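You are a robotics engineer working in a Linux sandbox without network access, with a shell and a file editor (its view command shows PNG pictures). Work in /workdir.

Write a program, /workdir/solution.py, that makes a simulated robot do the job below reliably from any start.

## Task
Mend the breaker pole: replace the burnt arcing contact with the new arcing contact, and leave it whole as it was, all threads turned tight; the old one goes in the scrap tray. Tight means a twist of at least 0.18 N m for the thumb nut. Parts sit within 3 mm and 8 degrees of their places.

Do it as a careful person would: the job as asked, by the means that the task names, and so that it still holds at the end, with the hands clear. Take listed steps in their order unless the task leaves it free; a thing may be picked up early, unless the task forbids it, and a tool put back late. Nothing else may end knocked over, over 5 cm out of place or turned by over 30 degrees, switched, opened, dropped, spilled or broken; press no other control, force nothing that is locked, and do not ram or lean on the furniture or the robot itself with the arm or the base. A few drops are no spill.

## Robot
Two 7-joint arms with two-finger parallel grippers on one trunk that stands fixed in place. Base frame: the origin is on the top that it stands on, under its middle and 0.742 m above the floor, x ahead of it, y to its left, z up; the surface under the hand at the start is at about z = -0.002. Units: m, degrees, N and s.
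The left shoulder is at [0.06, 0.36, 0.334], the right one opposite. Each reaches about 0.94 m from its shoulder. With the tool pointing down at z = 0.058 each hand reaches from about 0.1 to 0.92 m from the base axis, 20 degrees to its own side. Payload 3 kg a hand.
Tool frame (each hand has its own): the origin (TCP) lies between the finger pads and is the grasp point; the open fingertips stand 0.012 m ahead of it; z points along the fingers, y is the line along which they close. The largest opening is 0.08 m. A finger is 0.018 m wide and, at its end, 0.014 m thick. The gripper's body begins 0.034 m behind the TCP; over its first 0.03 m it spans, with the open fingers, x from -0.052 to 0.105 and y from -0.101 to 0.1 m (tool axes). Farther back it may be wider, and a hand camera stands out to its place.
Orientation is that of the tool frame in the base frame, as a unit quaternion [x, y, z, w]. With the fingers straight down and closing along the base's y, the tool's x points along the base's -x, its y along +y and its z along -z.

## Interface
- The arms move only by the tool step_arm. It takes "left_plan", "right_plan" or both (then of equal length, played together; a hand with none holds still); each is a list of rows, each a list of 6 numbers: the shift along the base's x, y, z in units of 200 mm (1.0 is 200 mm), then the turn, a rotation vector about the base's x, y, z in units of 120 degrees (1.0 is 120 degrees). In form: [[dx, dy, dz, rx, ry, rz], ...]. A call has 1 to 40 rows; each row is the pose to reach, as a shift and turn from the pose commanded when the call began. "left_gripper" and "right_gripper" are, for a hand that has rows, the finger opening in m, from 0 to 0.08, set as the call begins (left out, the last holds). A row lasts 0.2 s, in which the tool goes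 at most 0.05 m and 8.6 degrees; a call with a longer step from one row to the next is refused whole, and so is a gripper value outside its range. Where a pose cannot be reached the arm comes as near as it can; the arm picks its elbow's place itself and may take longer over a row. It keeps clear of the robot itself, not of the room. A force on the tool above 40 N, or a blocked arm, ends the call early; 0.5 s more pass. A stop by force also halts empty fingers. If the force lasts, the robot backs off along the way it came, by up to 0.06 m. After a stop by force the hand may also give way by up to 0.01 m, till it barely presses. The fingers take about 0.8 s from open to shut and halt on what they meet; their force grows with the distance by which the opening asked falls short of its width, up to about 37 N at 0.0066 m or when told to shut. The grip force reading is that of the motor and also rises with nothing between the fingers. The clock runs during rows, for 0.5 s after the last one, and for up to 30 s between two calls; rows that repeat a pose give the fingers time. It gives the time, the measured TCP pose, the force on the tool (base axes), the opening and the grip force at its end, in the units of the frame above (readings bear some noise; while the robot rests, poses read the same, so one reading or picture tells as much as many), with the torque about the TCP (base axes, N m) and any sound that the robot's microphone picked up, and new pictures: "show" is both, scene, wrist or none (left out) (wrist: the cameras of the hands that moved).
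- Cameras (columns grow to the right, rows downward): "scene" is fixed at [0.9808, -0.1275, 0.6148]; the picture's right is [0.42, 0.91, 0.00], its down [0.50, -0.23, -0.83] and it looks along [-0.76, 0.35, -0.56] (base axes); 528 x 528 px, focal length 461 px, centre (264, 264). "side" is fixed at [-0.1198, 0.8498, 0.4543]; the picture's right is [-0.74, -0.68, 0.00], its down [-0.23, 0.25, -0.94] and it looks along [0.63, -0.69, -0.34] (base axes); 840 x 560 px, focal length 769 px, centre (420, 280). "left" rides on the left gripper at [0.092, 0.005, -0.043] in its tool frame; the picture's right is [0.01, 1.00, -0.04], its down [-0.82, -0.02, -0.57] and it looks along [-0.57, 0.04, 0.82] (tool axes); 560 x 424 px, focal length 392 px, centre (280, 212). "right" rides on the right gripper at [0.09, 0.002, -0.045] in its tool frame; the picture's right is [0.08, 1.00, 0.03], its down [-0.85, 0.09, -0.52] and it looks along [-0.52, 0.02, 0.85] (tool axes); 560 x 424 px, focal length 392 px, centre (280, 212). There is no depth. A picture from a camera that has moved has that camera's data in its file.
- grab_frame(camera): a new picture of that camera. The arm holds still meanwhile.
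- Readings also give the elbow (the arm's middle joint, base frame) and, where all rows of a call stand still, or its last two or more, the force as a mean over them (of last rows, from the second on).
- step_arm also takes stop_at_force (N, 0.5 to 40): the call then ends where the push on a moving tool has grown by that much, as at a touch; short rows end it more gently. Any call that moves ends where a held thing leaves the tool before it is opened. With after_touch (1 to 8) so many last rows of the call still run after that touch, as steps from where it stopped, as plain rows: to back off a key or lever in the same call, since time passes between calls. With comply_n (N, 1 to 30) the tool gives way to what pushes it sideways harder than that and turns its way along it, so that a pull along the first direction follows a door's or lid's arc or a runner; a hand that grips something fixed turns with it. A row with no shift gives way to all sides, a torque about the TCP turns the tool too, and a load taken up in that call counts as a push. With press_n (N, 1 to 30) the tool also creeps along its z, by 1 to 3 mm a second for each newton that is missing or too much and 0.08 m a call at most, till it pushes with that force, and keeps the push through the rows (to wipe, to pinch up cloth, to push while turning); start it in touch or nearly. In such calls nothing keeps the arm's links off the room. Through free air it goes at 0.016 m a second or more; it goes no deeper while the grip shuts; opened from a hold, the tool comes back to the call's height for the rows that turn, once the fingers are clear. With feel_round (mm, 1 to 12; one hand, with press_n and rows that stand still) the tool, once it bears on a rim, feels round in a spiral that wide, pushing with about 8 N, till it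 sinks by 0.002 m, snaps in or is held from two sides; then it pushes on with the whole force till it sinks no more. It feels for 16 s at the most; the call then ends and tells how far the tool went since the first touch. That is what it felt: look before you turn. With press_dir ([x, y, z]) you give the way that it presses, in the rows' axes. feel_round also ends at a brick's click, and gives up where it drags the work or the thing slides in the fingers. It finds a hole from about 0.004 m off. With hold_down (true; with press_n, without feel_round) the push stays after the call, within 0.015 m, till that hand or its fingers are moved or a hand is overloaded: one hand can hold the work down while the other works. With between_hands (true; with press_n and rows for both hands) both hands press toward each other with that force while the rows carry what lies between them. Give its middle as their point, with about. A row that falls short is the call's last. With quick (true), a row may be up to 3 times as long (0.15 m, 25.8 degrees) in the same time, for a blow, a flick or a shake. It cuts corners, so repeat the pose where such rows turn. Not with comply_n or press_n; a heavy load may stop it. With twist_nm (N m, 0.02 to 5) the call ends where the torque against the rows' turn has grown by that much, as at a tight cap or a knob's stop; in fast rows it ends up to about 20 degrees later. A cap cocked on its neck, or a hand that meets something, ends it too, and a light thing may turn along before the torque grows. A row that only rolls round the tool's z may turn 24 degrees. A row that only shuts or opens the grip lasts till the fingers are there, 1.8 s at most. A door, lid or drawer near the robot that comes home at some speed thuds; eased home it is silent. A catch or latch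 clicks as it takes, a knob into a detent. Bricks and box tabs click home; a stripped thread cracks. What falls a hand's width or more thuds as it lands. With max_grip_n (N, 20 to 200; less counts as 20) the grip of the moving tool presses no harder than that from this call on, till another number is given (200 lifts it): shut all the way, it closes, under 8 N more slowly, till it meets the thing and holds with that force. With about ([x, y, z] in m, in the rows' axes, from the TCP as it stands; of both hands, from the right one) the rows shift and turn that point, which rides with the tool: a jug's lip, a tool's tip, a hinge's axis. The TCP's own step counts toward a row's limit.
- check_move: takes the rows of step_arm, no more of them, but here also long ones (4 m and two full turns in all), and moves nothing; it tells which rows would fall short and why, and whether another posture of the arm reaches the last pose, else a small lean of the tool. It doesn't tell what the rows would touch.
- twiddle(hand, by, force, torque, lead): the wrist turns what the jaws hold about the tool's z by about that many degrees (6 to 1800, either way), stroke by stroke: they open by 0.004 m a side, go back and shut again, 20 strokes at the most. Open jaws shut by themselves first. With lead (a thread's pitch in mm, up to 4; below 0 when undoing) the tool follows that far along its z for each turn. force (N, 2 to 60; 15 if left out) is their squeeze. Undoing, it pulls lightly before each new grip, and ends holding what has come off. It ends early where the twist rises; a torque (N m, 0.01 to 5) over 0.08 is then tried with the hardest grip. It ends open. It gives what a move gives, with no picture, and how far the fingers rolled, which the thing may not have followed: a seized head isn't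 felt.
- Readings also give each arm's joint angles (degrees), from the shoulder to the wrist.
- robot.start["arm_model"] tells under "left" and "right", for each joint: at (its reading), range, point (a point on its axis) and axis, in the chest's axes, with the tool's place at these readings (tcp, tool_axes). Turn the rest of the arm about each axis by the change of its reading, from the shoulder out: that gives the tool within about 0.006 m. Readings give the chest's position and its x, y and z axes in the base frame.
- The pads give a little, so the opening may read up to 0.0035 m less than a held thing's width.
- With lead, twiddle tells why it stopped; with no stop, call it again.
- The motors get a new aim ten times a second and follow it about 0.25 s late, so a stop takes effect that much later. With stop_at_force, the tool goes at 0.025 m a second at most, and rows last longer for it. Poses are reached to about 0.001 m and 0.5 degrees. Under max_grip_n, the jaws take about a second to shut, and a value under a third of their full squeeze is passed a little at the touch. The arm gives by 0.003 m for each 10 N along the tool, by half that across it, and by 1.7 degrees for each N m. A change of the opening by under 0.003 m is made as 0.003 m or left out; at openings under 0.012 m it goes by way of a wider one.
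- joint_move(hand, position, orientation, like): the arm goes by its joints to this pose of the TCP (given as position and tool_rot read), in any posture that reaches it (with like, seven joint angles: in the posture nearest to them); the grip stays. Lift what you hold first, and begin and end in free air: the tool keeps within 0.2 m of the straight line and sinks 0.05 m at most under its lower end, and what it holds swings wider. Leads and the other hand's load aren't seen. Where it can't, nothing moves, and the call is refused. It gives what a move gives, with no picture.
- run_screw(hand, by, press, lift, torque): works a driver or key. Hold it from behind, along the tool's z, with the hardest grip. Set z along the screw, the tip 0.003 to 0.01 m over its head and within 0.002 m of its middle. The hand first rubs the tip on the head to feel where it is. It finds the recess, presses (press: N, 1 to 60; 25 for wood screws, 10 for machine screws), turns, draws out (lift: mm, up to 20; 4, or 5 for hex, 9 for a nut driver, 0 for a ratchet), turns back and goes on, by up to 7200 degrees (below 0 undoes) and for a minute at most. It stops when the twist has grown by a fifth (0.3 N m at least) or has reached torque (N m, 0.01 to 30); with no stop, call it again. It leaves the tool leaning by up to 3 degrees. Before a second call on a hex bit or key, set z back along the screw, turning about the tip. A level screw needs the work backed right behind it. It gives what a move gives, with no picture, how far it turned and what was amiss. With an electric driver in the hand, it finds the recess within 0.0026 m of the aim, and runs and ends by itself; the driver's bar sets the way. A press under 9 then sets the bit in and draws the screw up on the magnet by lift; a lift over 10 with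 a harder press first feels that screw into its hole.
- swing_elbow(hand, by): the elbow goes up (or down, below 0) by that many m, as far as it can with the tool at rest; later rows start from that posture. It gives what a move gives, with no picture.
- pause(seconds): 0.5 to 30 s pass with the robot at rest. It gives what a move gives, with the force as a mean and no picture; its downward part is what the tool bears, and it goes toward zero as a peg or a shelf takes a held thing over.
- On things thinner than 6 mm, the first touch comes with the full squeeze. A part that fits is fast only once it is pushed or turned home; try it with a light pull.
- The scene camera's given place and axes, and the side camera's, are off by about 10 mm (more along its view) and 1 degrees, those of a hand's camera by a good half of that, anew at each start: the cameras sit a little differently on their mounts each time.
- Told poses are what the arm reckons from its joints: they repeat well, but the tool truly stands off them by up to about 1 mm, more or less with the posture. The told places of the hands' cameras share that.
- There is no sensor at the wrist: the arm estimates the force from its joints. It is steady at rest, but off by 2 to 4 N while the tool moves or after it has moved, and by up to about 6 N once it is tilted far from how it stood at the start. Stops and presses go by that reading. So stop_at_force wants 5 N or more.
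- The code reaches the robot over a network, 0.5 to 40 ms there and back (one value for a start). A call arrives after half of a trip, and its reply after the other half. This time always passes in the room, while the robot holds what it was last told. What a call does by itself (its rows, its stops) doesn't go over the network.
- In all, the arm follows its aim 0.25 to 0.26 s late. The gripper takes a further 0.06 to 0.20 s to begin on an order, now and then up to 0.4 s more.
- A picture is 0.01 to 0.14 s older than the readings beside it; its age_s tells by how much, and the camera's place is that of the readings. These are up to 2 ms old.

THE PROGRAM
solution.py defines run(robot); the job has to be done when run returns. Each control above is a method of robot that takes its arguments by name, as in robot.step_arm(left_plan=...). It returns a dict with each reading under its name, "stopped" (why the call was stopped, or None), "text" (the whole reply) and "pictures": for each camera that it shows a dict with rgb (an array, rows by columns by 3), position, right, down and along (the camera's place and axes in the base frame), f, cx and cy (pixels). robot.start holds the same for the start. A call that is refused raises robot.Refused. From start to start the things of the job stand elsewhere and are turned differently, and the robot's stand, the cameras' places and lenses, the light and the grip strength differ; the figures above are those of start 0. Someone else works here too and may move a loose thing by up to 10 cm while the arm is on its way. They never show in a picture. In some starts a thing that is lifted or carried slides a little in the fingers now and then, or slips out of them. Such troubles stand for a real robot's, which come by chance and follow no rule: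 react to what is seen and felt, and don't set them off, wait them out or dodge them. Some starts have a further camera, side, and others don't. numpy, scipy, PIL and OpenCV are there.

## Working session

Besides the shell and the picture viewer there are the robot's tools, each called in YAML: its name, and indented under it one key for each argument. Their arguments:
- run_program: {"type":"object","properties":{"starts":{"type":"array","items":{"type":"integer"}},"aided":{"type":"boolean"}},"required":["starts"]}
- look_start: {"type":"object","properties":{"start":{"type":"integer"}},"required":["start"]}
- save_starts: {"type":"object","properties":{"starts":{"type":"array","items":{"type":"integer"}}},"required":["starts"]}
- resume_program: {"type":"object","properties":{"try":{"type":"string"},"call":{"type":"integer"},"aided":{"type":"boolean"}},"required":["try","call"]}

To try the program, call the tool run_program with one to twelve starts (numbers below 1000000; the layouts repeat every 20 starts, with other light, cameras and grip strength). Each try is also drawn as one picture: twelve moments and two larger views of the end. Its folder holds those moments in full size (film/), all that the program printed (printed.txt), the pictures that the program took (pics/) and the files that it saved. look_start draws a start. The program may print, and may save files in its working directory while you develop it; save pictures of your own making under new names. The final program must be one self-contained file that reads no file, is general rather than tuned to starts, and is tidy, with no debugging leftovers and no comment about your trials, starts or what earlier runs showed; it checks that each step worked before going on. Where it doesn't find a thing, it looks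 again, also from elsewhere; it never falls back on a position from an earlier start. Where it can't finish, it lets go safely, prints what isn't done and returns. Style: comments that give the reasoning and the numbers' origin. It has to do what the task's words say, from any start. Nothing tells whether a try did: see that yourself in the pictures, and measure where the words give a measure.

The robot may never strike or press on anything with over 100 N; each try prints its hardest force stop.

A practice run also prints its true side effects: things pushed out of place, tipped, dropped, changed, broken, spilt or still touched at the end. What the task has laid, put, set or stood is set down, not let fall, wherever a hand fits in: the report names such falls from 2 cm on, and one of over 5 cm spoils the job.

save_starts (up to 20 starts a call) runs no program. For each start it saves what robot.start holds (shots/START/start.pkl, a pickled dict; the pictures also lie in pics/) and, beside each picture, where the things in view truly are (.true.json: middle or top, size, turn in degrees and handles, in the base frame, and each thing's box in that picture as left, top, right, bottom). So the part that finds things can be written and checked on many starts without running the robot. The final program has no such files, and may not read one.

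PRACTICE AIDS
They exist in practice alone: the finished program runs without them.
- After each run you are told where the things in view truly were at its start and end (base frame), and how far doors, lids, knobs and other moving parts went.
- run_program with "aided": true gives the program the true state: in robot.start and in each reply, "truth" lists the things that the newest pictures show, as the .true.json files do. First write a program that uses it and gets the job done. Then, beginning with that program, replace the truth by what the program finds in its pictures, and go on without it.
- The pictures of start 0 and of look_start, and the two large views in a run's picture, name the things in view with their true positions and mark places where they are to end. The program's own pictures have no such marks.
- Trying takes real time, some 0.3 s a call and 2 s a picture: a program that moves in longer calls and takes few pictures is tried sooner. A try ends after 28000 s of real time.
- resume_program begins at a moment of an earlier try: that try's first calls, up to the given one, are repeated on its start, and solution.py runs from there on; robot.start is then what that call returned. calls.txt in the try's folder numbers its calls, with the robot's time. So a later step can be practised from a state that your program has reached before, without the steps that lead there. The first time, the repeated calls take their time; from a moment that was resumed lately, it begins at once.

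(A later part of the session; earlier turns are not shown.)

```bash
cd /workdir && ls && wc -l src/* && cat src/10_geom.py
```

```text
base.py
dev.py
dims.py
dims2.py
dims3.py
mont.py
pics
runs
shots
solution.py
src
start0
t.py
v
  340 src/10_geom.py
  148 src/20_shapes.py
  488 total
import itertools
from functools import cached_property

import cv2
import numpy as np
from scipy.optimize import least_squares
from scipy.spatial.transform import Rotation

MM = 0.001
UP = np.array([0.0, 0.0, 1.0])


def turn(axis, degrees):
    return Rotation.from_euler(axis, degrees, degrees=True).as_matrix()


def spin(rotvec):
    return Rotation.from_rotvec(rotvec).as_matrix()


def wrap(degrees, period=360.0):
    return (degrees + period / 2) % period - period / 2


def ramp(value, zero, one):
    return np.clip((value - zero) / (one - zero), 0, 1)


def unit(v):
    return v / np.maximum(np.linalg.norm(v, axis=-1, keepdims=True), 1e-12)


def angle_between(a, b):
    return np.degrees(Rotation.from_matrix(a @ b.T).magnitude())


class Shape:
    """A thing's form in mm: solids that hide and collide, edges to match, spots of colour.

    The origin is the middle of its foot and y is its long side.
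    """

    def __init__(self, repeat=180.0, rests=()):
        self.repeat = repeat  # upright, it looks the same after a turn by so many degrees
        self.rests = [np.eye(3), *rests]  # the ways it can lie, upright first
        self.solids = []  # (low corner, high corner, round about z?)
        self.edges = np.zeros((0, 3, 3))  # point, direction, way to the darker side or zeros
        self.spots = []  # (point, colour)

    def line(self, a, b, step, dark=(0, 0, 0)):
        a, b = np.array(a, float), np.array(b, float)
        n = max(1, round(np.linalg.norm(b - a) / step))
        new = [(a + (b - a) * (i + 0.5) / n, unit(b - a), dark) for i in range(n)]
        self.edges = np.concatenate([self.edges, new])

    def circle(self, centre, radius, count, hole=False):
        for a in np.arange(count) * 2 * np.pi / count:
            out = np.array([np.cos(a), np.sin(a), 0])
            new = (centre + radius * out, np.cross(UP, out), -out * hole)
            self.edges = np.concatenate([self.edges, [new]])

    def patch(self, x, y, z, step, dark=False):
        """A level rectangle that is printed on a face or cut into it."""
        for i, inward in ((0, 1), (1, -1)):
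            self.line((x[i], y[0], z), (x[i], y[1], z), step, (inward * dark, 0, 0))
            self.line((x[0], y[i], z), (x[1], y[i], z), step, (0, inward * dark, 0))

    def outline(self, x, y, z, step):
        for level in z:
            self.patch(x, y, level, step)
        for a, b in itertools.product(x, y):
            self.line((a, b, z[0]), (a, b, z[1]), step)

    def box(self, x, y, z, step=None, drum=False):
        self.solids.append((*np.array([x, y, z], float).T, drum))
        if step:
            self.outline(x, y, z, step)

    def paint(self, colour, xs, ys, zs):
        self.spots += [(p, colour) for p in itertools.product(xs, ys, zs)]


def about(half, middle=0.0):
    return middle - half, middle + half


class Thing:
    """A shape at a place in the base frame."""

    def __init__(self, shape, p, R, scale=1.0):
        self.shape, self.p, self.R, self.scale = shape, np.array(p, float), R, scale

    def at(self, points):
        return self.p + (np.asarray(points, float) * self.scale * MM) @ self.R.T

    def local(self, points):
        return (points - self.p) @ self.R / (self.scale * MM)

    @property
    def yaw(self):
        return np.degrees(np.arctan2(-self.R[0, 1], self.R[1, 1]))

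    @property
    def tilt(self):
        return np.degrees(np.arccos(np.clip(self.R[2, 2], -1, 1)))

    def corners(self):
        return self.at([c for low, high, _ in self.shape.solids for c in itertools.product(*zip(low, high))])

    @property
    def middle(self):
        local = self.local(self.corners())
        return self.at((local.min(0) + local.max(0)) / 2)

    def moved(self, shift=(0, 0, 0), R=np.eye(3), grow=1.0):
        return Thing(self.shape, self.p + shift, R @ self.R, self.scale * grow)

    def distance(self, points):
        """From each point to its nearest solid in m; below 0 inside."""
        local, nearest = self.local(points), np.inf
        for low, high, _ in self.shape.solids:
            out = np.maximum(low - local, local - high)
            nearest = np.minimum(nearest, np.linalg.norm(np.maximum(out, 0), axis=-1) + np.minimum(out.max(-1), 0))
        return nearest * self.scale * MM

    def hides(self, points, eye, grow=-0.25):
        """Which points lie behind its solids; shrunk a little so that their own edges show."""
        start = self.local(points)
        ray = self.local(eye) - start + 1e-9
        hidden = np.zeros(len(points), bool)
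        for low, high, drum in self.shape.solids:
            a, b = (low - grow - start) / ray, (high + grow - start) / ray
            enter, leave = np.minimum(a, b).max(1), np.maximum(a, b).min(1)
            if drum:
                off, way = (start - (low + high) / 2)[:, :2], ray[:, :2]
                square = (way ** 2).sum(1)
                nearest = -(off * way).sum(1) / square
                room = ((high - low)[0] / 2 + grow) ** 2 - ((off + nearest[:, None] * way) ** 2).sum(1)
                half = np.sqrt(np.maximum(room, 0) / square)
                enter, leave = np.maximum(enter, nearest - half), np.minimum(leave, nearest + half)
            hidden |= np.maximum(enter, 0) < np.minimum(leave, 1)
        return hidden


class View:
    """One picture with its camera. `mount` corrects the told camera pose, in its own axes."""

    def __init__(self, picture, mount, white=(1, 1, 1)):
        self.told_eye = np.array(picture["position"], float)
        self.told_axes = np.array([picture[k] for k in ("right", "down", "along")], float).T
        self.f, self.centre = picture["f"], np.array([picture["cx"], picture["cy"]]) - 0.5
        self.remount(mount)
        self.rgb = cv2.GaussianBlur(np.float32(picture["rgb"]) / np.float32(white), (0, 0), 0.8)
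        self.size = np.array(self.rgb.shape[1::-1])
        # Slopes relative to the local brightness read alike in dim and in bright light.
        level = cv2.GaussianBlur(self.rgb.mean(2), (0, 0), 8)[..., None] + 20
        self.slope = [cv2.Sobel(self.rgb, cv2.CV_32F, 1 - i, i) / 8 / level for i in (0, 1)]
        self.covers = []

    @cached_property
    def colours(self):
        """How much each pixel looks like each colour, 0 to 1, from the logs of channel ratios.

        Measured red/green and green/blue: keeper 0.2 and 1.5, copper 0.6 to 0.9 and 0.6 to 1.5,
        tray above 1 in red/green, benches up to 0.25 and 0.45.
        """
        r, g, b = np.log(self.rgb + 5).transpose(2, 0, 1)
        light = self.rgb.mean(2) / np.percentile(self.rgb.mean(2), 65)
        return {
            "yellow": ramp(g - b, 0.5, 0.8) * ramp(r - g, 0.5, 0.4),
            "copper": ramp(r - g, 0.3, 0.45) * ramp(g - b, 0.15, 0.35),
            "red": ramp(r - g, 0.5, 0.8),
            "grey": ramp(np.hypot(r - g, g - b), 0.35, 0.15) * ramp(light, 0.4, 0.6),
            "dark": ramp(light, 0.85, 0.6),
        }

    @cached_property
    def strokes(self):
        """Eight maps, 0 to 1, of edges whose normals lie at 0, 22.5, ... degrees."""
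        gx, gy = self.slope
        xx, xy, yy = (gx * gx).mean(2), (gx * gy).mean(2), (gy * gy).mean(2)
        strength, twice = ramp(np.sqrt(xx + yy), 0.012, 0.05), np.arctan2(2 * xy, xx - yy)
        return [strength * ramp(np.cos(twice - k * np.pi / 4), 0.5, 0.9) for k in range(8)]

    def remount(self, mount):
        self.eye = self.told_eye + self.told_axes @ mount[:3]
        self.axes = self.told_axes @ spin(mount[3:])

    def project(self, points):
        q = (points - self.eye) @ self.axes
        return self.centre + self.f * q[..., :2] / np.maximum(q[..., 2:], 1e-3)

    def on_level(self, pixels, z):
        pixels = np.asarray(pixels, float)
        rays = np.concatenate([(pixels - self.centre) / self.f, np.ones_like(pixels[..., :1])], -1) @ self.axes.T
        return self.eye + rays * (z - self.eye[2]) / np.minimum(rays[..., 2:], -0.05)

    def shows(self, pixels, rim=3):
        return ((pixels > rim) & (pixels < self.size - 1 - rim)).all(-1)

    def open_to(self, points, things):
        """Which points are hidden neither by these things nor by the hand's own fingers."""
        free = np.ones(len(points), bool)
        for thing in [*things, *self.covers]:
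            free &= ~thing.hides(points, self.eye)
        return free

    def edges_of(self, thing, others=()):
        """The edge samples in sight: points in the shape, pixels, normals, sign of the slope."""
        local, along, dark = thing.shape.edges.transpose(1, 0, 2)
        pixels = self.project(thing.at(local))
        keep = self.shows(pixels) & self.open_to(thing.at(local), [thing, *others])
        local, along, dark, pixels = local[keep], along[keep], dark[keep], pixels[keep]
        normals = unit(self.project(thing.at(local + 0.1 * along)) - pixels)[:, ::-1] * (1, -1)
        darker = ((self.project(thing.at(local + 0.1 * dark)) - pixels) * normals).sum(1)
        return local, pixels, normals, -np.sign(darker.round(6))

    def spots_of(self, thing, others=()):
        points = thing.at([p for p, _ in thing.shape.spots])
        keep = self.shows(self.project(points)) & self.open_to(points, [thing, *others])
        return points[keep], [colour for (_, colour), k in zip(thing.shape.spots, keep) if k]

    def match(self, thing, reach, others=()):
        """For each edge sample the picture's edge within `reach` pixels across it."""
        local, pixels, normals, signs = self.edges_of(thing, others)
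        if not len(local):
            return local, pixels, normals, signs
        steps = np.arange(-reach - 0.5, reach + 0.6, 0.5)
        slope = 0
        for side in (-1.2, 0, 1.2):
            line = pixels + side * normals[:, ::-1] * (1, -1)
            line = (line[:, None] + steps[:, None] * normals[:, None]).astype(np.float32)
            for i in (0, 1):
                read = cv2.remap(self.slope[i], line[..., 0], line[..., 1], cv2.INTER_CUBIC)
                slope = slope + read * normals[:, i, None, None] / 3
        strength = np.sqrt((slope ** 2).mean(2)) * (slope.sum(2) * signs[:, None] >= 0)
        before, here, after = strength[:, :-2], strength[:, 1:-1], strength[:, 2:]
        merit = np.sqrt(here) * (here >= before) * (here > after) * np.exp(-0.5 * (steps[1:-1] / reach) ** 2)
        best = np.arange(len(local)), merit.argmax(1)
        bend = np.minimum(before[best] - 2 * here[best] + after[best], -1e-9)
        offset = steps[1:-1][best[1]] + np.clip(0.25 * (before[best] - after[best]) / bend, -0.5, 0.5)
        # The bare bench's grain gives slopes up to about 0.008; real edges 0.02 and more.
        weight = ramp(here[best], 0.008, 0.028) * (merit[best] > 0)
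        return local, pixels + offset[:, None] * normals, normals, weight

    def support(self, thing, others=(), slack=1.5):
        """0 to 1: the share of its edges that the picture shows in place, times that of its colours."""
        local, pixels, _, weight = self.match(thing, slack, others)
        points, colours = self.spots_of(thing, others)
        facing = (~thing.hides(thing.at(thing.shape.edges[:, 0]), self.eye)).sum()
        if len(local) < 0.4 * facing or not colours:
            return 0.0
        spots = self.project(points).round().astype(int)
        return np.sqrt(weight).mean() * np.mean([self.colours[c][v, u] for c, (u, v) in zip(colours, spots)])


def fit(arrange, x, spread, reaches, extra=None):
    """Fit parameters so that model edges lie on picture edges.

    arrange(x) gives (view, thing, things that may hide it) for each sighting; `spread` is how far
    each parameter may plausibly stray from its first value. The search narrows along `reaches`.
    """
    first, spread = np.array(x, float), np.array(spread, float)
    step = np.zeros(len(first))
    for reach in reaches:
        found = [view.match(thing, reach, others) for view, thing, others in arrange(first + step * spread)]

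        def misfit(step):
            x = first + step * spread
            parts = [step] if extra is None else [step, extra(x)]
            for (view, thing, _), (local, pixels, normals, weight) in zip(arrange(x), found):
                off = ((view.project(thing.at(local)) - pixels) * normals).sum(1)
                parts.append(weight * off / (1 + (off / (0.25 * reach)) ** 2) ** 0.4)
            return np.concatenate(parts)

        step = least_squares(misfit, step, method="lm", max_nfev=8 * (len(step) + 1), xtol=1e-4, ftol=1e-4).x
    arrange(first + step * spread)
    return first + step * spread


def refine(views, thing, others=(), reaches=(5, 3, 2), rise=0.0, grow=0.0, lean=0.0):
    """The thing shifted and turned on its support till its edges match; height, size and lean are
    free as far as `rise` (m), `grow` (share) and `lean` (degrees) allow."""
    def placed(x):
        return thing.moved(x[:3], spin(np.radians(x[3:6])), 1 + x[6])

    spread = np.maximum([0.01, 0.01, rise, lean, lean, 10, grow], 1e-7)
    return placed(fit(lambda x: [(view, placed(x), others) for view in views], np.zeros(7), spread, reaches))


def search(view, guesses, centre, radius, step, others=(), tries=8, **freedom):
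    """Slide each guess over a level grid round `centre` and refine the likeliest few.

    Gives (support, thing). The guesses bring their own height, turn and size.
    """
    grid = np.mgrid[-radius:radius + step / 2:step, -radius:radius + step / 2:step].reshape(2, -1).T
    grid = grid[np.linalg.norm(grid, axis=1) <= radius] + centre[:2]
    middles = np.c_[grid, np.full(len(grid), guesses[0].middle[2])]
    middles = middles[view.shows(view.project(middles))]
    middles = middles[view.open_to(middles, others)]
    if not len(middles):
        return 0.0, None
    # Edges are widened by half a grid step, so that no pose between two grid points is missed.
    width = 2 * max(1, round(0.5 * step * view.f / np.linalg.norm(middles - view.eye, axis=1).mean())) + 1
    maps = [cv2.blur(cv2.dilate(m, np.ones((width, width))), (3, 3)) for m in view.strokes]
    maps = np.stack(maps + list(view.colours.values()))
    names = list(view.colours)
    # Which edges face the camera changes slowly, so it is worked out once for each 9 cm cell.
    cells = np.unique(((middles[:, :2] - centre[:2]) / 0.09).round(), axis=0, return_inverse=True)[1].ravel()
    ranked = []
    for cell, guess in itertools.product(range(cells.max() + 1), guesses):
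        shifts = (middles[cells == cell] - guess.middle) * (1, 1, 0)
        there = guess.moved(shifts.mean(0))
        local, _, normals, _ = view.edges_of(there)
        spots, colours = view.spots_of(there)
        if len(local) < 0.15 * len(guess.shape.edges) or not colours:
            continue
        thin = slice(None, None, 1 + len(local) // 70)
        layers = (np.arctan2(normals[thin, 1], normals[thin, 0]) * 8 / np.pi).round().astype(int) % 8
        points = np.concatenate([there.at(local[thin]), spots])
        pixels = view.project(points + (shifts - shifts.mean(0))[:, None])
        u, v = np.clip(pixels.round(), 0, view.size - 1).astype(int).transpose(2, 0, 1)
        hits = maps[np.r_[layers, [8 + names.index(c) for c in colours]], v, u] * view.shows(pixels)
        score = hits[:, :len(layers)].mean(1) * hits[:, len(layers):].mean(1)
        ranked += [(score[i], guess.moved(shifts[i])) for i in np.argsort(-score)[:2]]
    ranked.sort(key=lambda entry: -entry[0])
    reaches = (width / 2 + 3, width / 4 + 2, 2.5, 2)
    found = [refine([view], thing, others, reaches, **freedom) for score, thing in ranked[:tries] if score > 0.1]
    return max(((view.support(thing, others), thing) for thing in found), key=lambda e: e[0], default=(0.0, None))


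def lying(shape, scale, level, rests, yaw_step):
    """Guesses of a shape that lies on a level in these ways, at all turns that look different."""
    guesses = []
    for rest in rests:
        upright = rest[2, 2] > 0.99
        for yaw in np.arange(0, shape.repeat if upright else 360, yaw_step):
            thing = Thing(shape, (0, 0, 0), turn("z", yaw) @ rest, scale)
            guesses.append(thing.moved(UP * (level - thing.corners()[:, 2].min())))
    return guesses
```

```bash
cd /workdir && cat src/20_shapes.py && cat dev.py && cat t.py && cat base.py && cat mont.py
```

```text
# The things' forms, measured from hand-camera pictures, in mm for a hood 160 mm long. The pole and
# all its parts share one scale, which is measured anew each time.
BODY_TOP, SOCKET_FLOOR, EAR_TOP, STUD_TOP, HOOD_TOP = 50, 36, 57, 73, 114
STUD_Y = 68


def body_shape():
    shape = Shape(360)
    shape.box(about(35), about(85), (0, BODY_TOP))
    shape.patch(about(35), about(85), BODY_TOP, 8)
    shape.box(about(27), about(109), (0, 9))  # feet and bolts
    for side in (-1, 1):
        shape.box((35, 77), about(17, 40 * side), (0, 30))  # copper lugs
        shape.patch((30, 77), about(17, 40 * side), 30, 8)
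        shape.circle(np.array([63, 40 * side, 30]), 5.3, 12, hole=True)
        shape.box(about(3), about(3, STUD_Y * side), (BODY_TOP, STUD_TOP), drum=True)
    shape.paint("copper", (55, 71), (-51, -29, 29, 51), [30])
    shape.paint("dark", about(26), (-72, -48, 48, 72), [BODY_TOP])
    return shape


def socket_shape():
    shape = Shape()
    shape.box(about(17), about(22), (BODY_TOP - 1, BODY_TOP))
    shape.patch(about(17), about(22), BODY_TOP, 5)
    shape.patch(about(8.5), about(12.5), BODY_TOP, 3, dark=True)
    shape.paint("copper", about(13), about(17), [BODY_TOP])
    shape.paint("dark", about(4), about(7), [BODY_TOP])
    return shape


def hood_shape(shape=None, foot=0):
    shape = shape or Shape(rests=[turn("y", 90)])
    top, ear = foot + 64, foot + 7
    shape.box(about(27), about(30), (foot, top))
    shape.box(about(16), about(80), (foot, ear))
    shape.patch(about(26.4), about(29.7), top, 9)  # a little inside the box: the rim is rounded
    shape.patch(about(16), about(80), ear, 8)
    for slot in range(-3, 4):
        shape.patch(about(20.9), about(1.7, 7 * slot), top, 12, dark=True)
    for side in (-1, 1):
        for level, way in ((44, 1), (52, -1)):  # the red stripe
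            shape.line((27 * side, -27, foot + level), (27 * side, 27, foot + level), 9, way * UP)
        for y in about(30):
            shape.line((27 * side, y, foot), (27 * side, y, top - 8), 14)
        if not foot:
            shape.circle(np.array([0, STUD_Y * side, ear]), 3.3, 12, hole=True)
    shape.paint("grey", about(23.5), about(26), [top])
    shape.paint("grey", about(8), about(47), [ear])
    shape.paint("red", about(27), about(15), [foot + 48])
    return shape


def nut_shape():
    shape = Shape(1, rests=[turn("y", 90)])
    shape.box(about(13), about(13), (0, 16), drum=True)
    for level in (0, 16):
        shape.circle(level * UP, 12.9, 24)
        shape.circle(level * UP, 3.3, 12, hole=True)
        shape.paint("grey", about(6), about(6), [level])
        shape.paint("dark", about(0.7), about(0.7), [level])
    return shape


def keeper_shape():
    shape = Shape(rests=[turn("y", 90), turn("x", 90)])
    shape.box(about(15), about(20), (0, 14), 5)
    for level in (0, 14):
        shape.patch(about(5.6), about(8.6), level, 4, dark=True)
    shape.paint("yellow", about(10), about(14), (0, 14))
    shape.paint("yellow", about(15), about(10), [7])
    shape.paint("yellow", about(7), about(20), [7])
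    return shape


def contact_shape(stem, tip):
    # On its side it rests on the foot's edge and the stem's end, 6 or 8 degrees past level.
    shape = Shape(rests=[turn("y", 96), turn("x", 98)])
    shape.box(about(8), about(12), (0, 14), 4.5)
    shape.box(about(5), about(8), (14, 43))
    shape.box(about(3.5), about(6.5), (43, 48))
    shape.patch(about(5), about(8), 35, 3.5)
    shape.patch(about(3.5), about(6.5), 48, 3.5)
    for x, y in itertools.product(about(5), about(8)):
        shape.line((x, y, 14), (x, y, 43), 5)
    shape.paint(stem, about(8), about(6), [7])
    shape.paint(stem, [0], about(12), [7])
    shape.paint(stem, about(4), about(10), [14])
    shape.paint(tip, [0], [0], [48])
    for colour, levels in ((stem, (20, 29)), (tip, [40])):
        shape.paint(colour, about(5), [0], levels)
        shape.paint(colour, [0], about(8), levels)
    return shape


def tray_shape():
    shape = Shape()
    shape.box(about(48), about(62.5), (0, 4))
    for side in (-1, 1):
        shape.box(about(2, 46 * side), about(62.5), (0, 30))
        shape.box(about(48), about(2, 60.5 * side), (0, 30))
        shape.line((48 * side, -50, 30), (48 * side, 50, 30), 8)
        shape.line((-36, 62.5 * side, 30), (36, 62.5 * side, 30), 8)
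    shape.paint("red", (-38, 0, 38), (-52, -20, 20, 52), [31])
    return shape


def leaflet_shape():
    """The sheet on its stand; here x runs up the sheet from its foot and z out of it."""
    shape = Shape(360)
    shape.box((0, 285), about(200), (-150, 0))
    shape.line((0, -199, 0), (0, 199, 0), 14)
    for y in about(199):
        shape.line((0, y, 0), (130, y, 0), 14)
    shape.patch((27, 67), (-168, -69), 0, 12, dark=True)  # the drawing of the pole from above
    shape.paint("dark", (32, 62), (-155, -82), [0])
    shape.paint("dark", [45], (0, 20, 60), [0])
    shape.paint("grey", (14, 100), (-175, -58, 85, 180), [0])
    shape.paint("copper", [76], (-142, -95), [0])
    return shape


def stands_shape():
    """The two arms' feet and columns and the mast between them, in the base frame."""
    shape = Shape(360)
    for y in about(360):
        shape.box((-120, 165), about(115, y), (0, 25))
        shape.box((-120, 145), about(90, y), (0, 330))
    shape.box((-120, 90), about(70), (0, 600))
    return shape


def fingers_shape(opening):
    """The fingers in the tool frame, a little enlarged, as they cover the hand camera's view."""
    shape = Shape()
    for side in (-1, 1):
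        shape.box(about(11), about(9, side * (opening / MM / 2 + 8)), (-10, 14))
        shape.box(about(13), about(15, side * (opening / MM / 2 + 14)), (-40, -2))
    return shape


BODY, SOCKET, HOOD, NUT, KEEPER = body_shape(), socket_shape(), hood_shape(), nut_shape(), keeper_shape()
CLOSED_POLE = hood_shape(body_shape(), BODY_TOP)
NEW_CONTACT, BURNT_CONTACT = contact_shape("copper", "grey"), contact_shape("dark", "dark")
TRAY, LEAFLET = tray_shape(), leaflet_shape()
LEAFLET_LEAN = turn("y", -60)
import pickle,glob,sys,time
import numpy as np, cv2
from mont import mont
np.set_printoptions(suppress=True,linewidth=200,precision=4)
def load(p): return pickle.load(open(p,'rb'))
def draw(view,things,others=(),zoom=2,crop=None):
    im=cv2.resize(np.clip(view.rgb*1.3,0,255).astype(np.uint8),None,fx=zoom,fy=zoom,interpolation=cv2.INTER_CUBIC)
    for t in things:
        l,px,n,s=view.edges_of(t,[o for o in list(things)+list(others) if o is not t])
        for p in px: cv2.circle(im,tuple((((p+0.5)*zoom-0.5)*16).astype(int)),16,(0,255,0),-1,cv2.LINE_AA,4)
    if crop:
        c=((view.project(things[0].at(things[0].shape.edges[:,0].mean(0))))*zoom).astype(int)
        im=np.pad(im,((crop,crop),(crop,crop),(0,0)));c=np.clip(c,0,view.size*zoom).astype(int)
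        im=im[c[1]:c[1]+2*crop,c[0]:c[0]+2*crop]
    return im
def tru(d,name): return [t for t in d['truth'] if t['name']==name]
from dev import *
exec(open('src/10_geom.py').read()+open('src/20_shapes.py').read())
ims=[]
for s in (1,4,6,7,8,13):
    ds=[load(f'runs/010_start{s}/S{i}.pkl') for i in range(3)];vs=[View(d,np.zeros(6)) for d in ds]
    def rep(n,res,name,off=0):
        t=tru(ds[0],name)[0]
        print(s,n,'%.1fs'%(time.time()-t0),' | '.join('%.2f %s %.1f %.2f'%(q,((th.p[:2]+off*th.R[:2,0]*2-t['centre'][:2])*1000).round(),wrap(th.yaw-t['yaw']-90,180),th.scale) if th else 'none' for q,th in res))
        return max(res,key=lambda e:e[0])[1]
    t0=time.time()
    G=[Thing(CLOSED_POLE,(0,0,-.005),turn('z',y),k) for y in range(-24,25,6) for k in (.9,.97,1.04,1.11)]
    pole=rep('pole',[search(v,G,v.on_level(v.centre,0),.3,.008,grow=.1) for v in vs],'arc hood')
    t0=time.time()
    G=[Thing(LEAFLET,(0,0,0),turn('z',y)@LEAFLET_LEAN,k) for y in range(-40,41,4) for k in (.97,1.04,1.11)]
    leaf=rep('leaf',[search(v,G,pole.at([280,0,0]),.25,.012,grow=.1) for v in vs],'leaflet',.092)
    t0=time.time()
    tray=rep('tray',[search(v,lying(TRAY,1,-.005,TRAY.rests,10),v.on_level(v.centre,0),.4,.008,[pole,leaf],grow=.05) for v in vs],'scrap tray')
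    t0=time.time()
    k=rep('cont',[search(v,lying(NEW_CONTACT,pole.scale,-.005,NEW_CONTACT.rests[:1],22.5),v.on_level(v.centre,0),.4,.004,[pole,leaf,tray]) for v in vs],'arcing contact')
    ims.append(draw(vs[1],[pole,leaf,tray,k],zoom=1.15))
mont(ims,'v/a.png',3)
import numpy as np, pickle
from scipy.spatial.transform import Rotation as Rot
np.set_printoptions(suppress=True,linewidth=200)
DOWN=Rot.from_quat([0,1,0,0])
def down(yaw=0,pitch=0):
    return Rot.from_euler('z',yaw,degrees=True)*Rot.from_euler('y',pitch,degrees=True)*DOWN
class Arm:
    def __init__(s,robot,hand,st):
        s.r=robot;s.h=hand;s.st=st
        s.p=np.array(robot.start[hand+'_position']);s.R=Rot.from_quat(robot.start[hand+'_tool_rot'])
    def get(s,k): return np.array(s.st['last'][s.h+'_'+k])
    def sync(s):
        s.p=s.get('position');s.R=Rot.from_quat(s.get('tool_rot'))
    def move(s,p=None,R=None,grip=None,step=0.04,ang=8,hold=0,**kw):
        p=s.p if p is None else np.array(p,float);R=s.R if R is None else R
        d=p-s.p;rv=(R*s.R.inv()).as_rotvec(degrees=True)
        n=max(1,int(np.ceil(max(np.linalg.norm(d)/step,np.linalg.norm(rv)/ang))))
        rows=[list(np.r_[d/0.2,rv/120]*(i+1)/n) for i in range(n)]
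        rows+= [rows[-1]]*hold
        kw[s.h+'_plan']=[[float(x) for x in r] for r in rows]
        if grip is not None: kw[s.h+'_gripper']=float(grip)
        r=s.r.step_arm(**kw);s.st['last']=r
        s.p=p;s.R=R
        if r['stopped']: print('STOPPED',r['stopped']);s.sync()
        s.rep('move')
        return r
    def rep(s,t):
        print(t,s.h,'t',s.st['last']['clock'],'cmd',s.p.round(4),'at',s.get('position'),'eul',(Rot.from_quat(s.get('tool_rot'))*DOWN.inv()).as_euler('ZYX',degrees=True).round(1),'F',s.get('ft_force'),'T',s.get('wrist_torque'),'open',s.get('opening'),s.get('grip_force'))
    def pic(s,name,cam=None):
        r=s.r.grab_frame(camera=cam or s.h)
        d=dict(r['pictures'][cam or s.h]);d['truth']=r.get('truth');d['tcp']=s.get('position');d['quat']=s.get('tool_rot')
        pickle.dump(d,open(name+'.pkl','wb'))
        return r
def thing(r,name):
    return [t for t in r['truth'] if t['name']==name]
def extra(r):
    return ' | '.join(l for l in r['text'].split('\n') if not l.startswith(('left_','right_','chest','clock')) and 'joints allow' not in l)
def tr(r,*names):
    return [(t['name'],t.get('centre'),t['yaw'],t.get('tilt')) for t in r['truth'] if not names or t['name'] in names]
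def undo(A,n,yaw,idx):
    z=n[2]+0.008
    A.move(n+[0,0,0.12],down(yaw),grip=0.04)
    A.move(n+[0,0,0.04])
    r=A.move(n+[0,0,0.008],down(yaw-25),stop_at_force=8,step=0.005)
    rep=A.rep;A.rep=lambda t:0
    for i in range(130):
        r=A.move(grip=0.0);f0=A.get('ft_force')[2];z0=A.get('position')[2]
        z+=0.001*50/360
        r=A.move([n[0],n[1],z+0.002],R=down(yaw+25),ang=8.4)
        f=A.get('ft_force')[2]
        print(i,extra(r),tr(r,'thumb nut')[idx],round(f0,1),round(f,1),round(A.get('position')[2]-z0,4),A.get('wrist_torque')[2])
        if A.get('position')[2]-z0>0.0013:
            r=A.move([n[0],n[1],z+0.005],hold=2)
            print('   pull',A.get('ft_force')[2],A.get('position')[2]-z0,tr(r,'thumb nut')[idx],extra(r))
            if A.get('position')[2]-z0>0.004: break
            A.move([n[0],n[1],z])
        r=A.move([n[0],n[1],z],grip=0.036)
        A.move(R=down(yaw-25),ang=17)
    A.rep=rep
    A.move(n+[0,0,0.05]);A.pic('held'+A.h)
    A.move(n+[0,0,0.1],down(yaw))
def put(A,p,R=None,op=0.045):
    A.move([p[0],p[1],A.p[2]],R)
    A.move(np.array(p)+[0,0,0.008])
    r=A.move(np.array(p)+[0,0,-0.006],step=0.001,stop_at_force=6)
    A.move(grip=op,hold=1)
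    r=A.move(A.p+[0,0,0.06]);A.pic('put%d'%r['clock'])
    A.move([p[0],p[1],0.2])
import sys
from PIL import Image, ImageDraw
def mont(files,out,cols=4,scale=1.0,labels=None):
    ims=[Image.open(f).convert('RGB') if isinstance(f,str) else Image.fromarray(f) for f in files]
    ims=[i.resize((int(i.width*scale),int(i.height*scale)),Image.LANCZOS) for i in ims]
    w=max(i.width for i in ims);h=max(i.height for i in ims)
    rows=(len(ims)+cols-1)//cols
    M=Image.new('RGB',(w*cols,h*rows))
    for k,i in enumerate(ims):
        d=ImageDraw.Draw(i); d.text((2,2),labels[k] if labels else (files[k][-30:] if isinstance(files[k],str) else str(k)),fill=(0,255,255))
        M.paste(i,((k%cols)*w,(k//cols)*h))
    M.save(out)
if __name__=='__main__':
    mont(sys.argv[4:],sys.argv[1],int(sys.argv[2]),float(sys.argv[3]))
```

```bash
cd /workdir && ls runs runs/010_start1 shots/1 shots/1/pics && cat solution.py && cat shots/1/pics/*scene.true.json | head -c 3000; cat runs/010_start1/printed.txt | grep -i touch
```

```text
runs:
002_start0
003_start0
004_start0
005_start0
006_start0
007_start0
008_start0
009_start0
010_start1
010_start13
010_start4
010_start6
010_start7
010_start8

runs/010_start1:
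Cl0.pkl
Cl1.pkl
Cl2.pkl
Cl3.pkl
Cl4.pkl
Cl5.pkl
Cr0.pkl
Cr1.pkl
Cr2.pkl
Cr3.pkl
Cr4.pkl
Cr5.pkl
Fl.pkl
Fr.pkl
K0.pkl
K1.pkl
Lpark.pkl
N.pkl
S0.pkl
S1.pkl
S2.pkl
calls.txt
film
film.png
pics
printed.txt
solution.py

shots/1:
pics
start.pkl

shots/1/pics:
000_left.json
000_left.png
000_left.true.json
000_right.json
000_right.png
000_right.true.json
000_scene.json
000_scene.png
000_scene.true.json
000_side.json
000_side.png
000_side.true.json
import numpy as np, pickle
from scipy.spatial.transform import Rotation as Rot
np.set_printoptions(suppress=True,linewidth=200)
DOWN=Rot.from_quat([0,1,0,0])
def down(yaw=0,pitch=0):
    return Rot.from_euler('z',yaw,degrees=True)*Rot.from_euler('y',pitch,degrees=True)*DOWN
class Arm:
    def __init__(s,robot,hand,st):
        s.r=robot;s.h=hand;s.st=st
        s.p=np.array(robot.start[hand+'_position']);s.R=Rot.from_quat(robot.start[hand+'_tool_rot'])
    def get(s,k): return np.array(s.st['last'][s.h+'_'+k])
    def sync(s):
        s.p=s.get('position');s.R=Rot.from_quat(s.get('tool_rot'))
    def move(s,p=None,R=None,grip=None,step=0.04,ang=8,hold=0,**kw):
        p=s.p if p is None else np.array(p,float);R=s.R if R is None else R
        d=p-s.p;rv=(R*s.R.inv()).as_rotvec(degrees=True)
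        n=max(1,int(np.ceil(max(np.linalg.norm(d)/step,np.linalg.norm(rv)/ang))))
        rows=[list(np.r_[d/0.2,rv/120]*(i+1)/n) for i in range(n)]
        rows+= [rows[-1]]*hold
        kw[s.h+'_plan']=[[float(x) for x in r] for r in rows]
        if grip is not None: kw[s.h+'_gripper']=float(grip)
        r=s.r.step_arm(**kw);s.st['last']=r
        s.p=p;s.R=R
        if r['stopped']: print('stop',end=' ');s.sync()
        s.rep('move')
        return r
    def rep(s,t):
        print(t,s.h,'t',s.st['last']['clock'],'cmd',s.p.round(4),'at',s.get('position'),'eul',(Rot.from_quat(s.get('tool_rot'))*DOWN.inv()).as_euler('ZYX',degrees=True).round(1),'F',s.get('ft_force'),'T',s.get('wrist_torque'),'open',s.get('opening'),s.get('grip_force'))
    def pic(s,name,cam=None):
        r=s.r.grab_frame(camera=cam or s.h)
        d=dict(r['pictures'][cam or s.h]);d['truth']=r.get('truth');d['tcp']=s.get('position');d['quat']=s.get('tool_rot')
        pickle.dump(d,open(name+'.pkl','wb'))
        return r
def thing(r,name):
    return [t for t in r['truth'] if t['name']==name]
def extra(r):
    return ' | '.join(l for l in r['text'].split('\n') if not l.startswith(('left_','right_','chest','clock')) and 'joints allow' not in l)
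def tr(r,*names):
    return [(t['name'],t.get('centre'),t['yaw'],t.get('tilt')) for t in r['truth'] if not names or t['name'] in names]
def undo(A,n,yaw,idx):
    z=n[2]+0.008
    A.move(n+[0,0,0.12],down(yaw),grip=0.04)
    A.move(n+[0,0,0.04])
    r=A.move(n+[0,0,0.008],down(yaw-25),stop_at_force=8,step=0.005)
    rep=A.rep;A.rep=lambda t:0
    for i in range(130):
        r=A.move(grip=0.0);f0=A.get('ft_force')[2];z0=A.get('position')[2]
        z+=0.001*50/360
        r=A.move([n[0],n[1],z+0.002],R=down(yaw+25),ang=8.4)
        f=A.get('ft_force')[2]
        print(i,extra(r),tr(r,'thumb nut')[idx],round(f0,1),round(f,1),round(A.get('position')[2]-z0,4),A.get('wrist_torque')[2])
        if A.get('position')[2]-z0>0.0013:
            r=A.move([n[0],n[1],z+0.005],hold=2)
            print('   pull',A.get('ft_force')[2],A.get('position')[2]-z0,tr(r,'thumb nut')[idx],extra(r))
            if A.get('position')[2]-z0>0.004: break
            A.move([n[0],n[1],z])
        r=A.move([n[0],n[1],z],grip=0.036)
        A.move(R=down(yaw-25),ang=17)
    A.rep=rep
    A.move(n+[0,0,0.05]);A.pic('held'+A.h)
    A.move(n+[0,0,0.1],down(yaw))
def put(A,p,R=None,op=0.045):
    A.move([p[0],p[1],A.p[2]],R)
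    A.move(np.array(p)+[0,0,0.008])
    r=A.move(np.array(p)+[0,0,-0.006],step=0.001,stop_at_force=6)
    A.move(grip=op,hold=1)
    r=A.move(A.p+[0,0,0.06]);A.pic('put%d'%r['clock'])
    A.move([p[0],p[1],0.2])
def run(robot):
    st={'last':robot.start}
    L=Arm(robot,'left',st);R=Arm(robot,'right',st)
    for A in (L,R):
        def rep(t,A=A):
            e=np.linalg.norm(A.get('position')-A.p)
            if e>0.002: print('SHORT',A.h,A.p,A.get('position'),A.get('joint angles'))
        A.rep=rep
    hood=thing(robot.start,'arc hood')[0];c=np.array(hood['centre']);c[2]=hood['foot_top_z'][1];y0=hood['yaw']+90
    for A in (L,R): A.move([A.p[0],A.p[1],0.40])
    L.move([0.42,0.55,0.40],hold=1);L.pic('Lpark')
    R.move([0.36,-0.25,0.40],down(0,25),hold=2);R.pic('S0')
    R.move([0.36,0.0,0.40],down(0,25),hold=2);R.pic('S1')
    R.move([0.36,0.2,0.40],down(0,25),hold=2);r=R.pic('S2')
    for A,sg in((R,1),(L,-1)):
        A.move(c+[0,0,0.2],down(y0),grip=0.08)
        for k,(off,yaw,pitch) in enumerate([((-0.02,0,0.11),0,0),((0.05,0,0.05),0,25),((0,-0.02*sg,0.06),85,0),((0,0,0.07),170,0),((0,-0.02*sg,0.035),45,0),((0,0,0.035),0,0)]):
            A.move(c+off,down(y0+sg*yaw,pitch),hold=2);A.pic('C%s%d'%(A.h[0],k))
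        A.move(c+[0,0,0.02],grip=0,hold=4);A.pic('F'+A.h[0])
        A.move(c+[0,0,0.004],step=0.001,stop_at_force=6);print('TOUCH',A.h,A.get('position'),c,A.get('ft_force'))
        A.move(c+[0,0,0.08],grip=0.08)
        if A is R:
            k=thing(r,'arcing contact')[0];kc=np.array(k['centre'])
            yaw=(k['yaw']+90-10)%180+10
            R.move(kc+[0,0,0.16],down(90),hold=2);R.pic('K0')
            R.move(kc+[0,0,0.11],down(yaw),hold=2);R.pic('K1')
            R.move(kc+[0,0,0.18],down(90))
            n=min(thing(r,'thumb nut'),key=lambda t:t['centre'][1]);n=np.array(n['centre'])
            R.move(n+[0,0,0.13],down(y0+90))
            R.move(n+[0,0,0.03],hold=1);R.pic('N')
            R.move(n+[0,0,-0.008],step=0.002,stop_at_force=6);print('BLOCK',R.get('position')[2]-c[2],R.get('position')[2]-n[2])
            R.move(n+[0,0,0.15]);R.move([0.42,-0.45,0.35],down(0))
{"time_s": 0.0, "things": [{"name": "arcing contact", "centre": [0.267, 0.182, 0.023], "size": [0.026, 0.017, 0.052], "yaw": -28.0, "tilt": 0, "foot_top_z": [-0.003, 0.049], "box": [186, 235, 199, 255]}, {"name": "arc hood", "centre": [0.27, -0.001, 0.086], "size": [0.173, 0.058, 0.069], "yaw": -83.0, "tilt": 0, "foot_top_z": [0.051, 0.12], "box": [184, 253, 226, 323]}, {"name": "thumb nut", "centre": [0.261, 0.072, 0.069], "size": [0.029, 0.029, 0.017], "yaw": 65.0, "tilt": 0, "foot_top_z": [0.06, 0.078]}, {"name": "thumb nut", "centre": [0.278, -0.074, 0.067], "size": [0.029, 0.029, 0.017], "yaw": -83.0, "tilt": 0, "foot_top_z": [0.059, 0.076], "box": [207, 302, 223, 317]}, {"name": "pole scrap", "top": [0.335, -0.281, 0.001], "size": [0.118, 0.092], "yaw": -87.0}, {"name": "leaflet", "centre": [0.537, -0.021, 0.123], "size": [0.399, 0.183, 0.252], "yaw": -67.0, "tilt": 0, "foot_top_z": [-0.003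, 0.249], "box": [241, 146, 445, 371]}]}stop TOUCH right [ 0.27   -0.0011  0.1328] [ 0.27  -0.001  0.12 ] [ 1.3 -0.1  0.9]
stop TOUCH left [ 0.2696 -0.0006  0.1329] [ 0.27  -0.001  0.12 ] [-0.2  0.2  1.4]
```

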